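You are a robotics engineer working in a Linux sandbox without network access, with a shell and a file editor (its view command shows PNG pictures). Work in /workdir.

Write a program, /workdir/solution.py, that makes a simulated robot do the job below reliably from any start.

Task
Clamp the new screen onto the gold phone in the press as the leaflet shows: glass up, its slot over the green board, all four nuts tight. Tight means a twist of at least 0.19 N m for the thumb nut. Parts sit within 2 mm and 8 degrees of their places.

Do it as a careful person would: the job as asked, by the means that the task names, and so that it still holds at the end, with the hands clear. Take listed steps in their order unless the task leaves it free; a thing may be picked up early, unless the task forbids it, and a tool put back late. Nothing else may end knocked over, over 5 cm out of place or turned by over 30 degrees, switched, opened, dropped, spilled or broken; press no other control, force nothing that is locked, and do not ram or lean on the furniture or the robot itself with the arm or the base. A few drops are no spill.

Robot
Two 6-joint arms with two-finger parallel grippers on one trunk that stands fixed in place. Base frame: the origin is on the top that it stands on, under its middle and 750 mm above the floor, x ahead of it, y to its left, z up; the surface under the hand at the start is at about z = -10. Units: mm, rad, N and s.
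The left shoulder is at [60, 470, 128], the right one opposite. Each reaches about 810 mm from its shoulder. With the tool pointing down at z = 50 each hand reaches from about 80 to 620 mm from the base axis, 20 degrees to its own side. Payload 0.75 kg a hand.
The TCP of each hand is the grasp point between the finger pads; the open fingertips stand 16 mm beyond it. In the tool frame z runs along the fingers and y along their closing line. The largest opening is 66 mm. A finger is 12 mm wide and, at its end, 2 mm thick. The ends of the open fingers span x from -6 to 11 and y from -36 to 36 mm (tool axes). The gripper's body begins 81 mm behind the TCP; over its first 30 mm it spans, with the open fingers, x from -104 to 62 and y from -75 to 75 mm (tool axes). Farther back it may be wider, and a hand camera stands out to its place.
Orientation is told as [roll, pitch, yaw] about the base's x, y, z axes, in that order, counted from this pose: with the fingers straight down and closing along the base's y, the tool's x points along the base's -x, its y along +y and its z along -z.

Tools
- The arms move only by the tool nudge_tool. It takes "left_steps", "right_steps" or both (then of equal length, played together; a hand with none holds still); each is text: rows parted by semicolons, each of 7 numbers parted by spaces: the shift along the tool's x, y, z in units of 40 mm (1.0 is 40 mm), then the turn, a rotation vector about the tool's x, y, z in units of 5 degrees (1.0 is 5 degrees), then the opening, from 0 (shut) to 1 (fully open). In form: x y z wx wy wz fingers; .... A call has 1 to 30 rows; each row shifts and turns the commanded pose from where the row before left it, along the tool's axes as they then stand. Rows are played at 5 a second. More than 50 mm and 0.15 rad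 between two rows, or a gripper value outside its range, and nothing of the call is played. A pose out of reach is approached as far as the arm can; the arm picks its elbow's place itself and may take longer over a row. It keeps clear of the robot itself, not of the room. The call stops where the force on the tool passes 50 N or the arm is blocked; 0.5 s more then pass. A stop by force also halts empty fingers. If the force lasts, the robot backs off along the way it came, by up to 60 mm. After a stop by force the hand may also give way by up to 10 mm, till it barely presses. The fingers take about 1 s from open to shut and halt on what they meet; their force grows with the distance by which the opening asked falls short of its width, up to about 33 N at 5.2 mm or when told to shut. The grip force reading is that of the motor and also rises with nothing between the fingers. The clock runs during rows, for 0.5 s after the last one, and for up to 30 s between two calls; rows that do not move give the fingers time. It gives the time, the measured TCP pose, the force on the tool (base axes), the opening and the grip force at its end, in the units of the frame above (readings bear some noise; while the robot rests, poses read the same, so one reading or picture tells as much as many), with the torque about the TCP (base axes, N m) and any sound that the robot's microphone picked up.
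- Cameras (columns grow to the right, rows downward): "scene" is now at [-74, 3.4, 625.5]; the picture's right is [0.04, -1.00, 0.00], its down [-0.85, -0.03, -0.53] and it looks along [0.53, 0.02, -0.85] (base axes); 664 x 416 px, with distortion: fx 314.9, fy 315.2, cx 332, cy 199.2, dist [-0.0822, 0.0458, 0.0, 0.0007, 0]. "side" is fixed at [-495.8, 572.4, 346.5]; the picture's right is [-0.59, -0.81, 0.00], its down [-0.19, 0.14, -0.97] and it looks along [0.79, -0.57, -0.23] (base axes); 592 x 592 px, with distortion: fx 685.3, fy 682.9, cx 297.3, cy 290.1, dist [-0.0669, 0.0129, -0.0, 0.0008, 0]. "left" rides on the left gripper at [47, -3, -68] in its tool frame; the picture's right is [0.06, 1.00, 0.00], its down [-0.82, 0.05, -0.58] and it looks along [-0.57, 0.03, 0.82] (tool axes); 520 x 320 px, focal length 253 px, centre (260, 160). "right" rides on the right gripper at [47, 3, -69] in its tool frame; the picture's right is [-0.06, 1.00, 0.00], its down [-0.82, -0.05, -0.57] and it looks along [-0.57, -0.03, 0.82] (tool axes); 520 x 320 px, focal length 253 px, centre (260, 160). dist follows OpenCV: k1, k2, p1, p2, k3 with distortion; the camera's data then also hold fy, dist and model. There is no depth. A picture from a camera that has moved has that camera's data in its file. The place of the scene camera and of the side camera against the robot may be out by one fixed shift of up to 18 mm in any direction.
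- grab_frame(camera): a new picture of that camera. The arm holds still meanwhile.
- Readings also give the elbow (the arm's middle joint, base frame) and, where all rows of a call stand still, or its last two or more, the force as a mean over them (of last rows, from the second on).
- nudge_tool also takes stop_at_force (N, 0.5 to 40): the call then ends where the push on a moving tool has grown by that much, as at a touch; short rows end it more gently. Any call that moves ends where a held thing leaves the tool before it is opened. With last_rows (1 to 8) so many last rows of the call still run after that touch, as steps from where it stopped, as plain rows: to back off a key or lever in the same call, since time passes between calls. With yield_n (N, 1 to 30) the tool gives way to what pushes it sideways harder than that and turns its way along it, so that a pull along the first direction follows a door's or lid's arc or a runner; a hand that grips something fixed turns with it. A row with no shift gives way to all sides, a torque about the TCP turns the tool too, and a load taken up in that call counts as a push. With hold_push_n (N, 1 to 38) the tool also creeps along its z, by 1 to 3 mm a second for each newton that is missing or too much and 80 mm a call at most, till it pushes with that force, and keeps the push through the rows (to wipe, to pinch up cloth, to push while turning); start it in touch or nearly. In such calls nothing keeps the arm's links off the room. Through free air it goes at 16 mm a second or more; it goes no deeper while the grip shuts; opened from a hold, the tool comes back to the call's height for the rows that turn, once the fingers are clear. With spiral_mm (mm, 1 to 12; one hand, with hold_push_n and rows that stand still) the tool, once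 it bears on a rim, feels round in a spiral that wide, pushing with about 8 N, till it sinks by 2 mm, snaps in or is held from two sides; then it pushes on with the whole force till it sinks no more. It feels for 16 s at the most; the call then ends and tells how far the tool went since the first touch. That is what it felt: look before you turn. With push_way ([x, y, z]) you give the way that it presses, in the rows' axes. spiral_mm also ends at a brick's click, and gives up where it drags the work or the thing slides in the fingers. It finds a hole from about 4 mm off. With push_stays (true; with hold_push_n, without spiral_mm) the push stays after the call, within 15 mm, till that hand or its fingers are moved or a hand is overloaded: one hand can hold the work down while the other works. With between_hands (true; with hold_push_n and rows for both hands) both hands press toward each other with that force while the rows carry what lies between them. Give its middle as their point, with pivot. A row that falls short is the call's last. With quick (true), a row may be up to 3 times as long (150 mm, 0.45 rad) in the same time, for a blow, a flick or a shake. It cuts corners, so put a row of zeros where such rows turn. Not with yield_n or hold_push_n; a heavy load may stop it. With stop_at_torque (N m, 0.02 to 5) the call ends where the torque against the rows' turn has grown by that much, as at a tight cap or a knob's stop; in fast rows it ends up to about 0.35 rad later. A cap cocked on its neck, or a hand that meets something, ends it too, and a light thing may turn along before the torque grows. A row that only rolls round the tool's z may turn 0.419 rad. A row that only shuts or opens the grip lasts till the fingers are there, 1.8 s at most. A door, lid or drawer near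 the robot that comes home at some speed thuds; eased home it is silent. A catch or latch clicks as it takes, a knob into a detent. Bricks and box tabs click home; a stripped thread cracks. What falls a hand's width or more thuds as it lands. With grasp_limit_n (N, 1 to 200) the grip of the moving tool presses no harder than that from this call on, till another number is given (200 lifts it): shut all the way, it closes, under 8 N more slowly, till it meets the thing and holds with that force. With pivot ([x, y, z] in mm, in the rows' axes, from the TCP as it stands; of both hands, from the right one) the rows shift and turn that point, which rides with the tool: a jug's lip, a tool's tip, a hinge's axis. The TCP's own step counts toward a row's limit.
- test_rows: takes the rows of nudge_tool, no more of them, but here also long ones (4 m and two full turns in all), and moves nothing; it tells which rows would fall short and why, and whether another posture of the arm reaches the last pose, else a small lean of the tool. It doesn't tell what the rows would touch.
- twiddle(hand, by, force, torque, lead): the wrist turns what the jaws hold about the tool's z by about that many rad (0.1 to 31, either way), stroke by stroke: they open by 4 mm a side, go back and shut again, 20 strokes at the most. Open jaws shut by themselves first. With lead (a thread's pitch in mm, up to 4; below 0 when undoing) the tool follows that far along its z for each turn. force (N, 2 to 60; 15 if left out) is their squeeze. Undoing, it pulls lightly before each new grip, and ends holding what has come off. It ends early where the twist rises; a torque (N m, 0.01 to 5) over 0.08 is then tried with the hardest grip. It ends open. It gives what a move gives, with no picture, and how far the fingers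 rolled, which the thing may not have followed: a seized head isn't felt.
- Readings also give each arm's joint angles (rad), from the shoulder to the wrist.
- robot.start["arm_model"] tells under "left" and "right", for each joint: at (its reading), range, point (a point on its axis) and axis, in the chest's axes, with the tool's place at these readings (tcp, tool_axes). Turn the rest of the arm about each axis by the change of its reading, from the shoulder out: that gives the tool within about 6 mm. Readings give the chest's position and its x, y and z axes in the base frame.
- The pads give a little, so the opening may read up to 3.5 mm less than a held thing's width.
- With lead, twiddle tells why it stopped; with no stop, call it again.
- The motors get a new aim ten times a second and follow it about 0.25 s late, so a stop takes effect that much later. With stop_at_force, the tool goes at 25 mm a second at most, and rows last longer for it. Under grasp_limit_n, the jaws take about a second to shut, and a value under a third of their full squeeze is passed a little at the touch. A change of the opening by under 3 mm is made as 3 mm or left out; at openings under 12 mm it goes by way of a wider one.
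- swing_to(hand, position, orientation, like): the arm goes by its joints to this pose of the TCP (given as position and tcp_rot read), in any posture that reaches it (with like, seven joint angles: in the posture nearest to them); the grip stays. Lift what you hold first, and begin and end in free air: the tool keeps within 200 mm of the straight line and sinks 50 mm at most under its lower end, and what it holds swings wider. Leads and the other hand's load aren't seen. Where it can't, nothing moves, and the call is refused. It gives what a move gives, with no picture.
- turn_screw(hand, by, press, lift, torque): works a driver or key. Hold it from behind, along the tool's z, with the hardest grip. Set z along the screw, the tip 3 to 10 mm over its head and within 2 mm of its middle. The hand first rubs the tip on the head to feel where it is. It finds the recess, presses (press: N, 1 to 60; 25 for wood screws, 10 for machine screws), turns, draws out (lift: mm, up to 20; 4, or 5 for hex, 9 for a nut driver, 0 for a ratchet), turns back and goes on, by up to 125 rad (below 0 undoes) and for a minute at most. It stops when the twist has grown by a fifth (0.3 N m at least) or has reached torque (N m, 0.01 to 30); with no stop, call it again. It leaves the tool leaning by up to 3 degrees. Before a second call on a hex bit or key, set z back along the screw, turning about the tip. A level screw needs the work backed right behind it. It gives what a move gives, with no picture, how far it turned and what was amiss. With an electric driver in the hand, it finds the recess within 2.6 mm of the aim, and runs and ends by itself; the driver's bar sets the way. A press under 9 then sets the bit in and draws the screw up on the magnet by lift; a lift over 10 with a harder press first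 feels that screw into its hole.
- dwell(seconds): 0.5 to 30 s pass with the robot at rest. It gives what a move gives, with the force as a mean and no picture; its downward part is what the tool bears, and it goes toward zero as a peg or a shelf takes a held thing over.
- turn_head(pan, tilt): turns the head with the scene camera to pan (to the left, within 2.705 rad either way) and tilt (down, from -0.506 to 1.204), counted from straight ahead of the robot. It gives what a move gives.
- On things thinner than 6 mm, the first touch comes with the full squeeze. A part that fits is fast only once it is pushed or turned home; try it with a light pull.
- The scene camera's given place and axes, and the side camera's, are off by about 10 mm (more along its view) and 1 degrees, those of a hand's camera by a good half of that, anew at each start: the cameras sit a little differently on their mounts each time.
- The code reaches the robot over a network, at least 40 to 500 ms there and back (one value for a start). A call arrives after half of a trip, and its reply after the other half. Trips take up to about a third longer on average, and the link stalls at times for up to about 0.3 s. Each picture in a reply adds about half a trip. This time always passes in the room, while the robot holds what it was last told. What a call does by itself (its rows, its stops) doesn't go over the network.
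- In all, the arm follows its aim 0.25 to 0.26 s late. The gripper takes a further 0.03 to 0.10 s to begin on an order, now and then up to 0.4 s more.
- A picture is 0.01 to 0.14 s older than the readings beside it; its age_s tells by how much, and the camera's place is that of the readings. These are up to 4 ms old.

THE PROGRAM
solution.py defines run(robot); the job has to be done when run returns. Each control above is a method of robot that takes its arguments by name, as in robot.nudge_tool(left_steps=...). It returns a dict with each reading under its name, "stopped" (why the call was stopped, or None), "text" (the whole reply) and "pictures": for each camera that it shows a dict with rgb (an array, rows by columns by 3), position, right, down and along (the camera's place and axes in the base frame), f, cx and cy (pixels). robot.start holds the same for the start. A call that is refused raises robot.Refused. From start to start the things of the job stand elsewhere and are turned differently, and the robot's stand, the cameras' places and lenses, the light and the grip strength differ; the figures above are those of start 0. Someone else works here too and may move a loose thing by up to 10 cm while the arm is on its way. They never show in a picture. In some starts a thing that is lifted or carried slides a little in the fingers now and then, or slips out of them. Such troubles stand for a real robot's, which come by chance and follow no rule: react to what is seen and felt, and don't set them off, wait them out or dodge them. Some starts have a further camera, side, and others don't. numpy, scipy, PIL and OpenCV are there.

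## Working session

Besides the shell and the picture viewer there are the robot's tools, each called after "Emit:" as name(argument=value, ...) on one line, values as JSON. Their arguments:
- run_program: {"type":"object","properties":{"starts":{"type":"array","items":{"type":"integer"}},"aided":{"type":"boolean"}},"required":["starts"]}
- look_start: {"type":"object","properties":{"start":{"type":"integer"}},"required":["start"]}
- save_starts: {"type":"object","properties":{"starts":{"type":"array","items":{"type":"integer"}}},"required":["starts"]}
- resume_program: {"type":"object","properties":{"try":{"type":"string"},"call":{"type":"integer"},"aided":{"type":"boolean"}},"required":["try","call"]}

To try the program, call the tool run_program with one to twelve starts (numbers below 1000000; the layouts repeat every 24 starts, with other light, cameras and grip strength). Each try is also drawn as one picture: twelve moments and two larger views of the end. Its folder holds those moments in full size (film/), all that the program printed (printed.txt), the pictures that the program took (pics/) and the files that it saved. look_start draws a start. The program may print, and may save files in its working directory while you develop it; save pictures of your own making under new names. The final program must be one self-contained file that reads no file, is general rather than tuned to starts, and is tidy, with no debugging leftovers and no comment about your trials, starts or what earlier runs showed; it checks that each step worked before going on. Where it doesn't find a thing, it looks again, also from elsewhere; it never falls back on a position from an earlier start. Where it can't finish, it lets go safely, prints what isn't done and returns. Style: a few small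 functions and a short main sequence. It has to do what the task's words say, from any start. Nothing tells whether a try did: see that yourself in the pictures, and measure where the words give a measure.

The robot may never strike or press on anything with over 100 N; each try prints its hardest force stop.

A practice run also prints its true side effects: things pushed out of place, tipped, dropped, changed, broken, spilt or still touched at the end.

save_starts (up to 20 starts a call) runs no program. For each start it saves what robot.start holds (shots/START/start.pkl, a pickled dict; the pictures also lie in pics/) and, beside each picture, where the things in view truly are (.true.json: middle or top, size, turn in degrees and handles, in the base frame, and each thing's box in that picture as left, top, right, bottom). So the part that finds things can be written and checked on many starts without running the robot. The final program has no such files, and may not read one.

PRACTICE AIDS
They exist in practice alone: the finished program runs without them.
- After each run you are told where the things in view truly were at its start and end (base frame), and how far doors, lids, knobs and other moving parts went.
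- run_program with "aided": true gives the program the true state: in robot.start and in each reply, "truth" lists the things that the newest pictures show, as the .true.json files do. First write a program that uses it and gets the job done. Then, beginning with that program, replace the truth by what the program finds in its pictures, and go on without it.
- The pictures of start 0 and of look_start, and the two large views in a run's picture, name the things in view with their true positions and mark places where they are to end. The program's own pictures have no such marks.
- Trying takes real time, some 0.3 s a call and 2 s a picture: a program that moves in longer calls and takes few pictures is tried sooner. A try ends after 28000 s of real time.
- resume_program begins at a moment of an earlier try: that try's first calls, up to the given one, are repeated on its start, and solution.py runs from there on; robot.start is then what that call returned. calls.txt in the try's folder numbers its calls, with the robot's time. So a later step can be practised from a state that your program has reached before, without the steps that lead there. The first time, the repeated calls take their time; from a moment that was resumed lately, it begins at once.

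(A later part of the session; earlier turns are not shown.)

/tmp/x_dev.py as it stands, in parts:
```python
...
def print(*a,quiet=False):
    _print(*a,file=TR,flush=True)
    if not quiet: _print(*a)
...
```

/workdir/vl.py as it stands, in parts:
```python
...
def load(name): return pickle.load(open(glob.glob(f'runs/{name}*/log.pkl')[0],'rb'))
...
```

View /workdir/v/a.png

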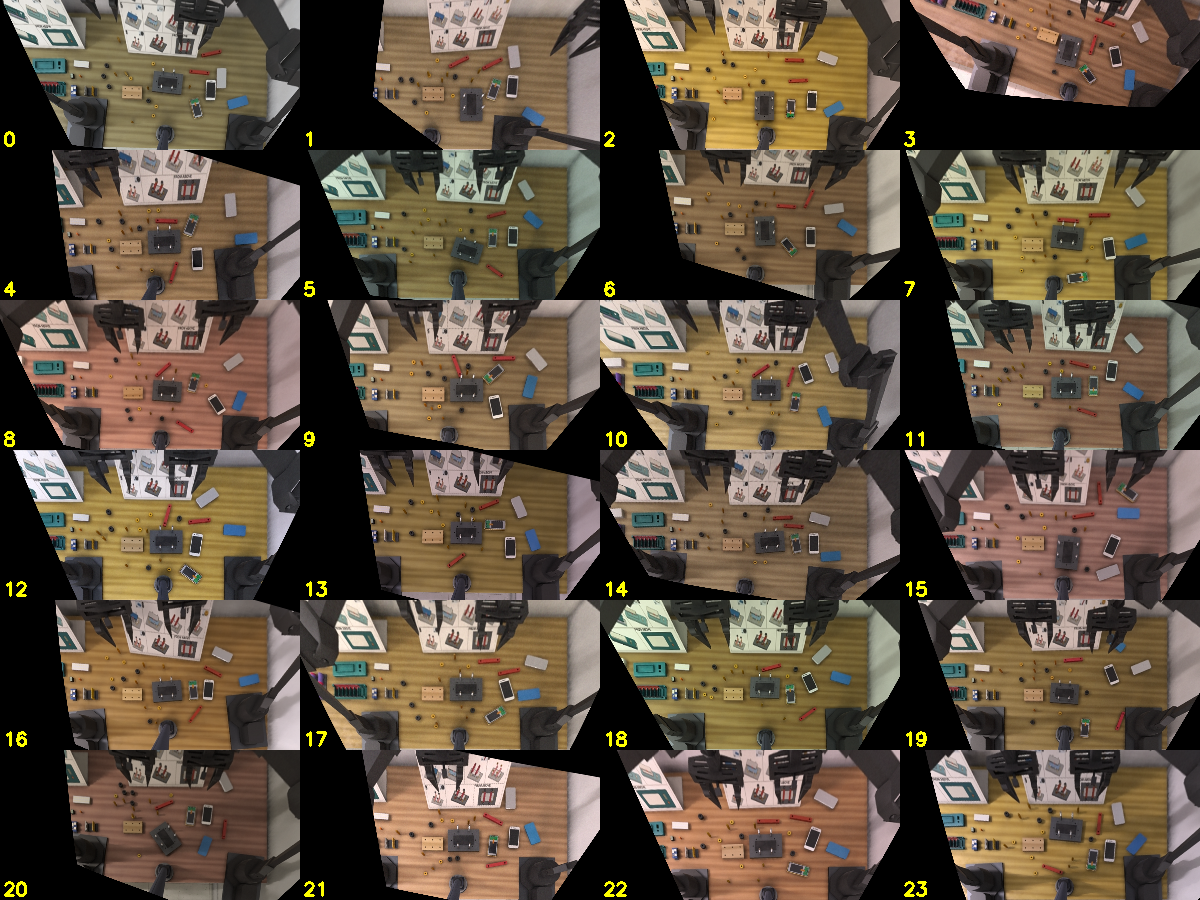

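```bash
cd /workdir && sed -n '/^step 0/,$p' runs/025_start5/trace.txt | cut -c1-130 | awk 'NR>=60' | grep -v "z210" | head -190
```

```text
      150 lower z17.1 [ 0.4 -0.4  3.6  0.1 -0.1 -0. ] F [-1.7  2.   2.7]
      152 grip 22.9 0.1
      153 move z82.0 [ 1.1 -2.6  9.3 -0.8 -0.3  0. ] F [-0.2 -0.4 -5.5]
      154 grip 66.1 0.2
      155 refit peg 1.00 [-0.3 -1.4 -3.  -0.  -0.   0.2] z2.4
      155 refit press 0.85 [-0.3 -0.3  0.  -0.  -0.  -0. ] z0.7
      155 CONFIRM peg [-1.  -0.3 -3. ]
step 2 peg call 155 t 221
   155 peg [348.  56.] q0.99 left 0 cost 1.2 
      156 move z100.0 [ 1.7  1.4 -1.6 -0.1  0.4  0.2] F [-3.4  4.1 -4.6]
      158 move z63.6 [-2.7  0.4 -4.3  0.1  0.1  0. ] F [ 0.5 -0.7  2.9]
      159 move z38.6 [-1.6 -1.2  1.   0.2  0.1 -0.2] F [ 0.3 -2.1  3.4]
      160 refit peg 1.00 [ 0.2  0.4  1.2 -0.1  0.1 -1.3] z-0.4
      162 trim [-1.7 -1.5] -> [ 0.1 -0. ]
      163 pick z14.8 [-0.2  1.2  0.4 -0.  -0.  -0. ] F [ 0.4 -1.4  4.1]
      164 refit peg 0.96 [ 0.1  0.   0.5 -0.1 -0.1 -0.9] z0.1
      165 grip 9.9 33.0
      166 move z40.0 [ 0.6 -0.2  3.4 -0.3 -0.2 -0.1] F [ 0.1 -1.  -5.8]
      167 load 0.60 [ -1.5   0.  -15. ] pitch 0.0
      168 move z106.4 [ 1.6 -0.4 -2.6  0.4 -0.7  0.4] F [-2.6 11.4 -1.6]
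      169 load 0.55 [ -1.5   0.  -15. ] pitch 0.0
      169 refit press 0.94 [ 0.6  0.2 -0.5  0.  -0.   0. ] z0.2
      170 move z77.0 [ 0.7  2.2 -0.8  0.1 -0.  -0.5] F [ 0.6 -1.2  3.4]
      171 move z31.5 [0.5 0.7 1.1 0.2 0.1 0. ] F [ 0.1 -0.7  3.4]
      172 load 0.55 [ -1.5   0.  -15. ] pitch 0.0
      172 refit press 0.90 [ 0.2 -0.   0.2  0.1 -0.   0. ] z0.4
      174 trim [0.2 0.8] -> [-0.3  0.2]
      175 lower z19.2 [ 0.3 -1.   0.2 -0.1 -0.  -0.1] F [-0.2 -0.3  3.5]
      177 grip 22.9 0.1
      178 move z82.0 [ 1.  -2.8  3.7 -0.8 -0.4 -0.1] F [ 1.  -2.5 -3.9]
      179 grip 65.5 0.0
      180 refit peg 0.94 [-0.7 -0.9 -2.8 -0.  -0.  -0.2] z2.4
      180 refit press 0.89 [-0.3  0.  -0.1 -0.   0.  -0.1] z0.3
      180 CONFIRM peg [-1.   0.1 -2.7]
step 3 peg call 180 t 246
   180 peg [289. 251.] q0.96 left 0 cost 1.6 
      181 move z100.0 [-3.2  1.6 -0.  -0.4  0.4 -0.3] F [ 6.5 -5.7  0.1]
      183 move z63.3 [-0.1 -1.5  0.6 -0.   0.4  0.2] F [1.7 0.1 3.7]
      184 move z38.3 [-0.4  0.6  0.9 -0.1 -0.2 -0.1] F [0.8 0.5 3.5]
      185 refit peg 1.00 [-0.1  0.1  2.2 -0.  -0.   0.2] z0.3
      186 pick z15.4 [-0.2  0.1 -0.4  0.2  0.1 -0.1] F [ 0.6 -0.4  2.5]
      187 refit peg 0.96 [ 0.1  0.   0.1 -0.1 -0.1 -0.2] z0.4
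      188 grip 10.1 33.6
      189 move z39.3 [ 1.1 -1.2 -1.5  0.1  0.   0.1] F [-0.6  0.3 -4.8]
      190 load 0.55 [ -1.8   0.  -14.6] pitch 0.0
      191 move z106.0 [ 1.2  0.1 -4.8  0.7 -0.6 -0.1] F [-3.2 19.8 -4. ]
      192 load 0.50 [ -1.8   0.  -14.6] pitch 0.0
      192 refit press 0.92 [ 0.1 -0.5 -0.2  0.  -0.  -0.2] z0.2
      193 move z77.0 [-0.5  2.3 -4.1  0.8 -0.2 -0. ] F [  2.9 -22.5   1.7]
      194 move z31.0 [ 0.7  0.7 -5.   0.2  0.1 -0.1] F [ 1.  -5.9  2.2]
      195 load 0.45 [ -1.8   0.  -14.6] pitch 0.0
      195 refit press 0.96 [0.  0.4 0.1 0.1 0.  0.1] z0.2
      196 lower z18.5 [ 0.3 -0.1  2.1 -0.  -0.  -0. ] F [-0.1 -1.8  3.7]
      198 grip 22.9 0.0
      199 move z82.0 [ 0.1 -2.   8.1 -0.9 -0.2  0. ] F [-2.8 15.8 -3.5]
      200 grip 65.5 0.0
      201 refit peg 0.96 [ 0.1 -0.6 -3.5  0.   0.  -0.4] z1.4
      201 refit press 0.90 [-0.1  0.1 -0.1  0.   0.   0. ] z0.2
      201 CONFIRM peg [-0.5 -0.4 -3.4]
step 4 peg call 201 t 270
   201 peg [150. 135.] q0.96 left -0.15 cost 2.6 
      202 move z100.0 [-2.   2.7  0.2 -0.5  0.4  0.1] F [ 1.4 -7.8  0.1]
      204 move z64.4 [ 0.7 -2.4 -0.2  0.  -0.1 -0.3] F [0.6 0.2 2.4]
      205 move z39.4 [-0.5  0.5  0.5  0.2  0.2  0.1] F [ 0.  -0.5  3.6]
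      206 refit peg 0.94 [ 0.1  0.2  1.2 -0.1  0.  -0.2] z0.4
      207 pick z16.9 [ 0.3  0.3 -0.4 -0.1 -0.1  0.1] F [-0.8 -1.6  4.4]
      208 refit peg 0.96 [ 0.3 -0.2 -0.2 -0.2 -0.1  0.8] z0.2
      209 grip 9.9 32.9
      210 move z41.4 [ 1.5  0.2  0.1  0.1 -0.3  0.2] F [-0.4 -0.4 -5.9]
      211 load 0.75 [ -3.4  -0.1 -16.1] pitch 8.3
      212 move z107.9 [-0.7 -1.3 -0.7  0.1 -0.1 -0.1] F [-3.9 19.8 -5. ]
      213 load 0.70 [ -3.3  -0.1 -16.2] pitch 8.2
      213 refit press 0.88 [-0.1  0.1 -0.3  0.   0.  -0. ] z-0.1
      214 move z77.0 [ 0.9  1.6 -4.4  1.   0.2 -0.3] F [  3.3 -21.5   0.4]
      215 move z32.6 [-0.3 -2.   1.6 -0.5 -0.2  0.5] F [ 0.5 -1.8  2.9]
      216 load 0.75 [ -2.8  -0.1 -16.2] pitch 7.3
      216 refit press 0.97 [-0.   0.4  0.4  0.   0.1  0. ] z0.3
      218 trim [-0.4 -2.6] -> [-0.3  0.6]
      219 lower z20.4 [ 0.4 -1.7  1.1 -0.2 -0.  -0.1] F [ 0.4 -4.7  3.2]
      221 grip 22.9 0.2
      222 move z82.0 [-0.4 -1.9  2.  -0.4  0.2 -0.4] F [-0.7  5.2 -3.5]
      223 grip 66.1 0.1
      224 refit peg 0.00 [0. 0. 0. 0. 0. 0.] z5.0
      225 move z130.0 [ 0.   3.8 -1.   0.4  0.   0.1] F [  1.1 -10.2   0.5]
      226 refit peg 0.00 [0. 0. 0. 0. 0. 0.] z5.0
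      227 move z130.0 [ 0.5 -2.9  0.7 -0.2 -0.3 -0. ] F [-1.1 16.8 -5.1]
      228 refit peg 0.00 [0. 0. 0. 0. 0. 0.] z5.0
      229 move z130.0 [-0.6  0.9  2.6 -0.2  0.3 -0.1] F [ 0.  -1.7 -0.2]
      230 refit peg 0.00 [0. 0. 0. 0. 0. 0.] z5.0
   TROUBLE 230 confirm
Looking again: the peg does not lie on its seat.
      231 grip 66.1 0.1
      232 move z132.6 [-0.  -0.   0.1 -0.   0.   0. ] F [-0.6 -0.6 -1.5]
      233 move z190.0 [ 0.6 -0.3 -4.4 -1.5  0.6 -0.1] F [-5.3 -0.9 -3.4]
      235 refit press 0.96 [-0.2 -0.4 -0.  -0.  -0.   0.1] z0.2
      236 grip 66.1 0.1
      257 move z190.0 [-3.9 -0.2 -1.   1.3 -0.4 -0.1] F [5.7 2.1 3. ]
      258 grip 66.1 0.1
survey 272 s 0.950 [168.6 -58.9  -5.3]  17
step 4 peg call 272 t 380
   272 peg [118. 276.] q0.97 left -0.15 cost 2.6 
      273 move z100.0 [ 0.2  1.3  1.2 -0.8 -0.9 -0.1] F [ 4.1 -5.6  2.6]
      275 move z65.0 [ 0.9  0.3 -0.7  0.5  0.2 -0.2] F [-0.7 -0.6  4.3]
      276 move z40.0 [ 0.1 -0.5 -0.1 -0.   0.  -0.1] F [ 0.1 -1.4  4. ]
      277 refit peg 0.98 [ 0.4 -0.1  0.3 -0.1  0.  -0.1] z0.1
      278 pick z16.5 [-0.5  0.7  0.5  0.  -0.1 -0.4] F [1.3 0.1 3.5]
      279 refit peg 0.98 [-0.  -0.4  0.6 -0.2 -0.1  0.7] z0.7
      280 grip 9.9 33.6
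      281 move z41.7 [ 0.3 -0.6  0.4 -0.1  0.  -0.1] F [-0.8 -0.8 -6.4]
      282 load 0.80 [ -3.   -0.1 -16.4] pitch 8.0
      283 move z108.1 [ 2.  -0.7 -1.2  0.7 -0.2  0.4] F [-3.8 18.3 -3.6]
      284 load 0.70 [ -2.8  -0.  -16.5] pitch 7.9
      284 refit press 0.93 [ 0.4 -0.5 -0.3  0.  -0.  -0.2] z-0.1
      285 move z77.0 [ 0.4  1.3 -8.   0.9  0.   0. ] F [  4.4 -22.8   0.6]
      286 move z32.9 [-0.8 -0.6 -0.9 -0.1  0.2  0.2] F [  1.7 -10.4   1.4]
      287 load 0.65 [ -5.2   1.  -15.9] pitch 13.0
      287 refit press 0.97 [-0.1  0.5  0.2  0.   0.2 -0. ] z0.1
      289 trim [-1.   1.4] -> [-0.9  1.1]
      291 trim [-0.9  1.1] -> [ 1.  -0.8]
      293 trim [ 1.  -0.8] -> [-0.   1.6]
      295 trim [-0.   1.6] -> [-0.1 -0.2]
      296 lower z20.6 [-0.  -3.2 10.6 -1.2 -0.1 -0.1] F [ 1.4 -7.1 15.3]
      297 lower z17.6 [ 0.1 -3.7 13.5 -1.6 -0.1 -0.2] F [-0.3  2.5 11.9]
      298 move z43.0 [ 0.3 -3.6  5.7 -1.1 -0.2 -0.5] F [ 1.  -7.5 -4. ]
      299 move z33.1 [ 1.3  3.8 -1.9  0.5  0.   0.4] F [  3.6 -17.8  -0.9]
      300 load 0.65 [ -3.9   0.6 -17.8] pitch 10.9
      300 refit press 0.98 [-0.1  0.2  0.1  0.   0.  -0. ] z0.2
      302 trim [1.5 2.4] -> [-0.  1.]
      304 trim [-0.  1.] -> [-0.3 -0.6]
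      305 lower z22.2 [ 1.2 -0.5 -0.5  0.4 -0.  -0. ] F [0.2 5.2 5. ]
      307 grip 22.9 0.0
      308 move z82.0 [ 0.2 -4.5  6.6 -0.7 -0.  -0.1] F [-0.1 -1.9 -4.2]
      309 grip 66.1 0.2
      310 refit peg 1.00 [ 0.6 -0.9 -3.2 -0.  -0.  -0.3] z1.8
      310 refit press 0.80 [-0.2  0.  -0.1  0.   0.   0.1] z0.1
      310 CONFIRM peg [-0.6 -1.  -3. ]
step 5 peg call 310 t 418
   310 peg [194.   3.] q0.99 right 0.45 cost 12.7 
      311 move z190.0 [-1.4  1.  -8.6 -1.4  1.5 -0. ] F [-5.4 -1.  -4. ]
      312 move z100.0 [ 2.9 -0.5 -7.6 -1.1 -0.3 -0.3] F [3.6 7.2 1.7]
      314 move z59.4 [ 1.8 -3.4 -5.6 -1.1  0.3  0.1] F [-0.1  1.5  3.5]
      315 move z34.4 [-1.9 -1.1 -2.5 -0.3  0.  -0.1] F [2.4 5.  1.8]
      316 refit peg 0.77 [-0.2  0.1  3.5 -0.1 -0.1 -2.9] z-2.3
      318 trim [-1.9 -0.9] -> [-1. -0.]
      319 pick z14.4 [ 0.4  0.8  3.8  0.2 -0.2 -0.1] F [-0.1 -0.2  3.2]
      320 refit peg 0.81 [ 0.1 -0.   2.5 -0.2 -0.1 -1.8] z0.2
      321 grip 9.7 33.0
      322 move z41.6 [ 1.6  4.   8.4  0.9 -0.6  0. ] F [ 0.2  0.9 -4. ]
      323 load 0.70 [  4.9   0.  -16.6] pitch -24.8
      324 move z108.6 [-0.  -3.6 -0.2 -0.1  0.  -0.1] F [ 4.7 10.6  0.1]
      325 load 0.90 [  4.9   0.2 -15.5] pitch -25.6
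      325 refit press 0.96 [ 1.2  0.2 -0.5 -0.  -0.2  0. ] z-0.4
      326 move z77.0 [ 0.9 -0.2 -1.8 -0.1 -0.2 -0.2] F [-0.4 -0.8  1.8]
      327 move z32.1 [-1.1  1.   0.3 -0.3  0.2  0.1] F [1.8 1.9 3.7]
      328 load 0.90 [  4.4   0.3 -14.5] pitch -25.8
      328 refit press 0.88 [ 0.5 -0.4  0.6 -0.1 -0.3 -0.1] z0.2
      330 trim [-1.8  1.2] -> [-0.7  0.6]
      332 trim [-0.7  0.6] -> [-0.8  0.1]
      334 trim [-0.8  0.1] -> [ 0.2 -0.6]
      335 lower z19.2 [ 0.4  0.9  1.9  0.2 -0.2 -0.1] F [-0.6  1.2  3.2]
      337 grip 22.9 0.2
      338 move z82.0 [ 0.9  2.3  3.5  0.8 -0.4  0.6] F [-0.3  0.  -4.6]
      339 grip 66.1 0.0
      340 refit peg 1.00 [-0.2 -0.1 -6.5  0.  -0.1 -0.1] z-1.3
      340 refit press 0.91 [-0.2  0.2 -0.1 -0.  -0.1  0.1] z0.1
      341 move z130.2 [ 0.6 -2.5 -0.7 -0.1 -0.1 -0.5] F [3.  7.8 0.9]
      342 refit peg 1.00 [ 0.6  1.7 -4.7  0.  -0.1 -0.2] z0.4
      342 refit press 0.91 [ 0.1  0.1  0.2  0.   0.  -0. ] z0.3
      343 move z130.3 [-0.8  3.1  0.2 -0.1  0.2  0.1] F [-3.8 -5.6 -2. ]
      344 refit peg 0.98 [-1.3  1.6 -5.5  0.   0.   0.4] z-0.2
      344 refit press 0.91 [-0.3 -0.  -0.2 -0.  -0.1 -0. ] z0.1
      345 move z130.2 [ 0.9 -2.8 -1.2 -0.  -0.2 -0.1] F [ 3.5  7.1 -0.2]
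      346 refit peg 1.00 [ 1.7  0.3 -4.7 -0.  -0.   0.6] z0.5
      346 refit press 0.89 [0.3 0.  0.1 0.1 0.1 0. ] z0.2
   TROUBLE 346 confirm
Looking again: the peg does not lie on its seat.
      347 grip 66.1 0.1
      348 move z129.0 [ 0.  0.  0.  0. -0. -0.] F [3.6 7.9 0.7]
      350 refit press 0.94 [-1.7 -0.3 -0.4 -0.  -0.1  0.1] z-0.2
      351 grip 66.1 0.2
      372 move z190.0 [-6.2 -0.4  1.9  1.2 -0.3  0.3] F [5.2 1.2 3.3]
      373 grip 66.1 0.0
survey 387 s 0.950 [168.4 -58.9  -5.7]  16
step 5 peg call 387 t 584
   387 peg [ 147. -122.] q0.99 right 0.3 cost 11.6 
      388 move z190.0 [-4.4  2.  -1.7 -1.  -0.   0.1] F [ 6.3 -1.6  3.9]
      390 move z100.0 [ 5.9 -1.3 -3.4 -0.8 -0.2 -0.3] F [-1.5 -6.6 -0.5]
   TROUBLE 391 pick
Looking again: the peg is not where it was.
      392 grip 66.1 0.1
```

```bash
cd /workdir && cat vl.py zoom.py; python vl.py 025_start5 99,104,110,122,127,391 3 1
```

```text
# python vl.py RUN_START n0 n1 [cols] [k]: views of a log with their fits
from t_load import *
import sys
def load(name): return pickle.load(open(glob.glob(f'runs/{name}*/log.pkl')[0],'rb'))
def recview(l):
    l=dict(l,pic=dict(l['pic'],rgb=cv2.imdecode(l['pic']['rgb'],1))); return mkview(l)
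def show(l,scale,k=1):
    v=recview(l); o=draw(v,[(scaled(kind,scale),F,(0,255,0) if q else (0,0,255)) for kind,F,q in l['fits']],k)
    o=cv2.rotate(o,cv2.ROTATE_180); cv2.putText(o,'%d %s %s'%(l['n'],l['by'],' '.join('%s%.2f'%(f[0][:3],f[2] or 0) for f in l['fits'])),(3,14),0,.5,(0,255,255),1); return o
if __name__=='__main__':
    D=load(sys.argv[1]); a=sys.argv[2:]
    sel=[int(x) for x in a[0].split(',')] if ',' in a[0] or '-' not in a[0] else range(int(a[0].split('-')[0]),int(a[0].split('-')[1])+1)
    k=float(a[2]) if len(a)>2 else 1
    mont([show(l,D['scale'],k) for l in D['log'] if l['n'] in sel],'v/a.png',int(a[1]) if len(a)>1 else 3,rot=False)
# python zoom.py RUN n,n,n cols k half: crops around the fitted thing
from vl import *
D=load(sys.argv[1]); sel=[int(x) for x in sys.argv[2].split(',')]; k=int(sys.argv[4]); h=int(sys.argv[5]); out=[]
for l in D['log']:
    if l['n'] in sel:
        v=recview(l); kind,F,q=l['fits'][0]
        c=v.pixels(apply(F,np.array([[0,0,5.]])))[0]
        for fits in ([],[(scaled(kind,D['scale']),F,(0,255,0))]):
            o=draw(v,fits,k); o=cv2.getRectSubPix(o,(2*h*k,2*h*k),(float(c[0]*k),float(c[1]*k))); out.append(cv2.rotate(o,cv2.ROTATE_180))
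mont(out,'v/a.png',int(sys.argv[3]),rot=False)
```

View /workdir/v/a.png

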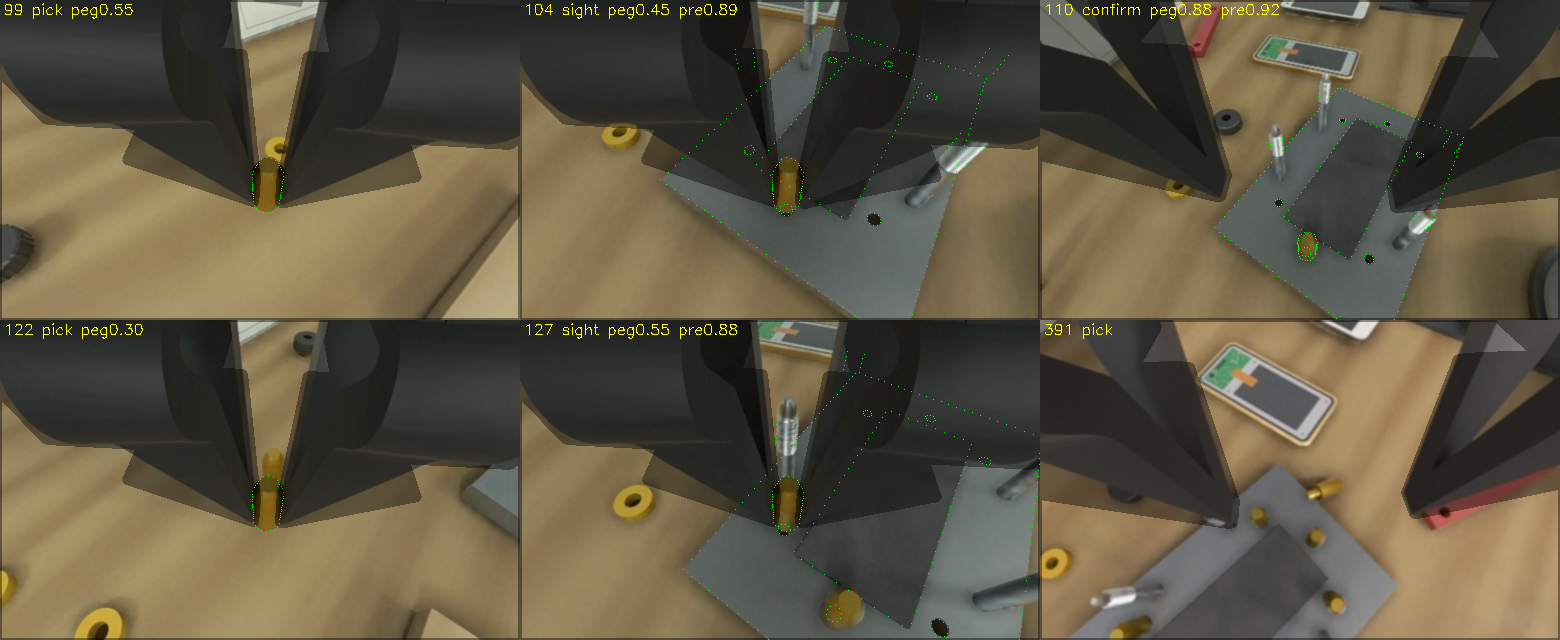

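```bash
cd /workdir && python zoom.py 025_start5 208,211,213,216,287,300,110,340 4 5 38; cp v/a.png v/b.png; python vl.py 025_start5 213,216,224,226,287,300 3 1; grep -n " 21[89] \| 22[0-3] " runs/025_start5/trace.txt | head; python - <<'E'
import pickle,numpy as np
D=pickle.load(open('runs/025_start5/log.pkl','rb'))
for n,k,a,o in D['calls']:
    if 214<=n<=222 and k=='nudge_tool': print(n,o['left_position'],o['left_wrist_force'],o['left_wrist_torque'],o['left_width'],o['left_grasp_force'],o.get('sound'))
print(o['text'] if 0 else [c for c in D['calls'] if c[0]==221][0][3]['text'])
E
```

```text
184:      218 trim [-0.4 -2.6] -> [-0.3  0.6]
185:      219 lower z20.4 [ 0.4 -1.7  1.1 -0.2 -0.  -0.1] F [ 0.4 -4.7  3.2]
186:      221 grip 22.9 0.2
187:      222 move z82.0 [-0.4 -1.9  2.  -0.4  0.2 -0.4] F [-0.7  5.2 -3.5]
188:      223 grip 66.1 0.1
214 [155.3, -104.9, 85.2] [3.3, -21.5, 0.4] [0.15, -0.03, 0.06] 9.9 32.8 None
215 [154.5, -108.1, 46.4] [0.5, -1.8, 2.9] [0.13, 0.06, -0.1] 9.9 32.9 None
217 [154.2, -104.8, 42.9] [-0.1, 6.7, -0.2] [-0.11, 0.06, -0.06] 9.9 33.7 None
219 [154.8, -106.5, 33.7] [0.4, -4.7, 3.2] [0.05, 0.04, 0.02] 9.9 32.9 None
220 [154.8, -106.6, 36.2] [-2.2, 11.1, -1.4] [-0.11, 0.06, 0.02] 9.9 32.9 None
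221 [154.9, -106.7, 36.7] [-2.6, 12.1, -2.1] [-0.08, 0.07, 0.03] 22.9 0.2 None
222 [154.2, -108.4, 96.3] [-0.7, 5.2, -3.5] [-0.1, -0.07, 0.07] 22.9 0.0 None
clock: 355.2
left_position: [154.9, -106.7, 36.7]
left_tcp_rot: [-0.079, -0.093, -1.371]
left_wrist_force: [-2.6, 12.1, -2.1]
left_mean force: [-2.53, 11.93, -1.77]
left_wrist_torque: [-0.08, 0.07, 0.03]
left_width: 22.9
left_grasp_force: 0.2
left_joint angles: [1.381, 0.876, 0.0, 0.826, 0.08, 1.349, -0.009]
left_elbow: [111.0, 205.9, 274.1]
right_position: [295.2, -435.5, 200.7]
right_tcp_rot: [-0.002, 0.01, -0.031]
right_wrist_force: [5.4, 1.6, 3.2]
right_mean force: [5.71, 1.55, 2.56]
right_wrist_torque: [0.06, 0.01, -0.04]
right_width: 66.1
right_grasp_force: 0.1
right_joint angles: [0.145, -0.389, 0.0, 2.053, 0.002, 1.489, 0.176]
right_elbow: [2.0, -477.9, 427.8]
left joints allow a turn about the tool's z of: [2.967, -2.967]
chest position: [0.1, -0.0, 128.1]
chest axes: [[1.0, 0.0, 0.0], [0.0, 1.0, 0.0], [0.0, 0.0, 1.0]]
head pan, tilt: [-0.002, 1.0]
```

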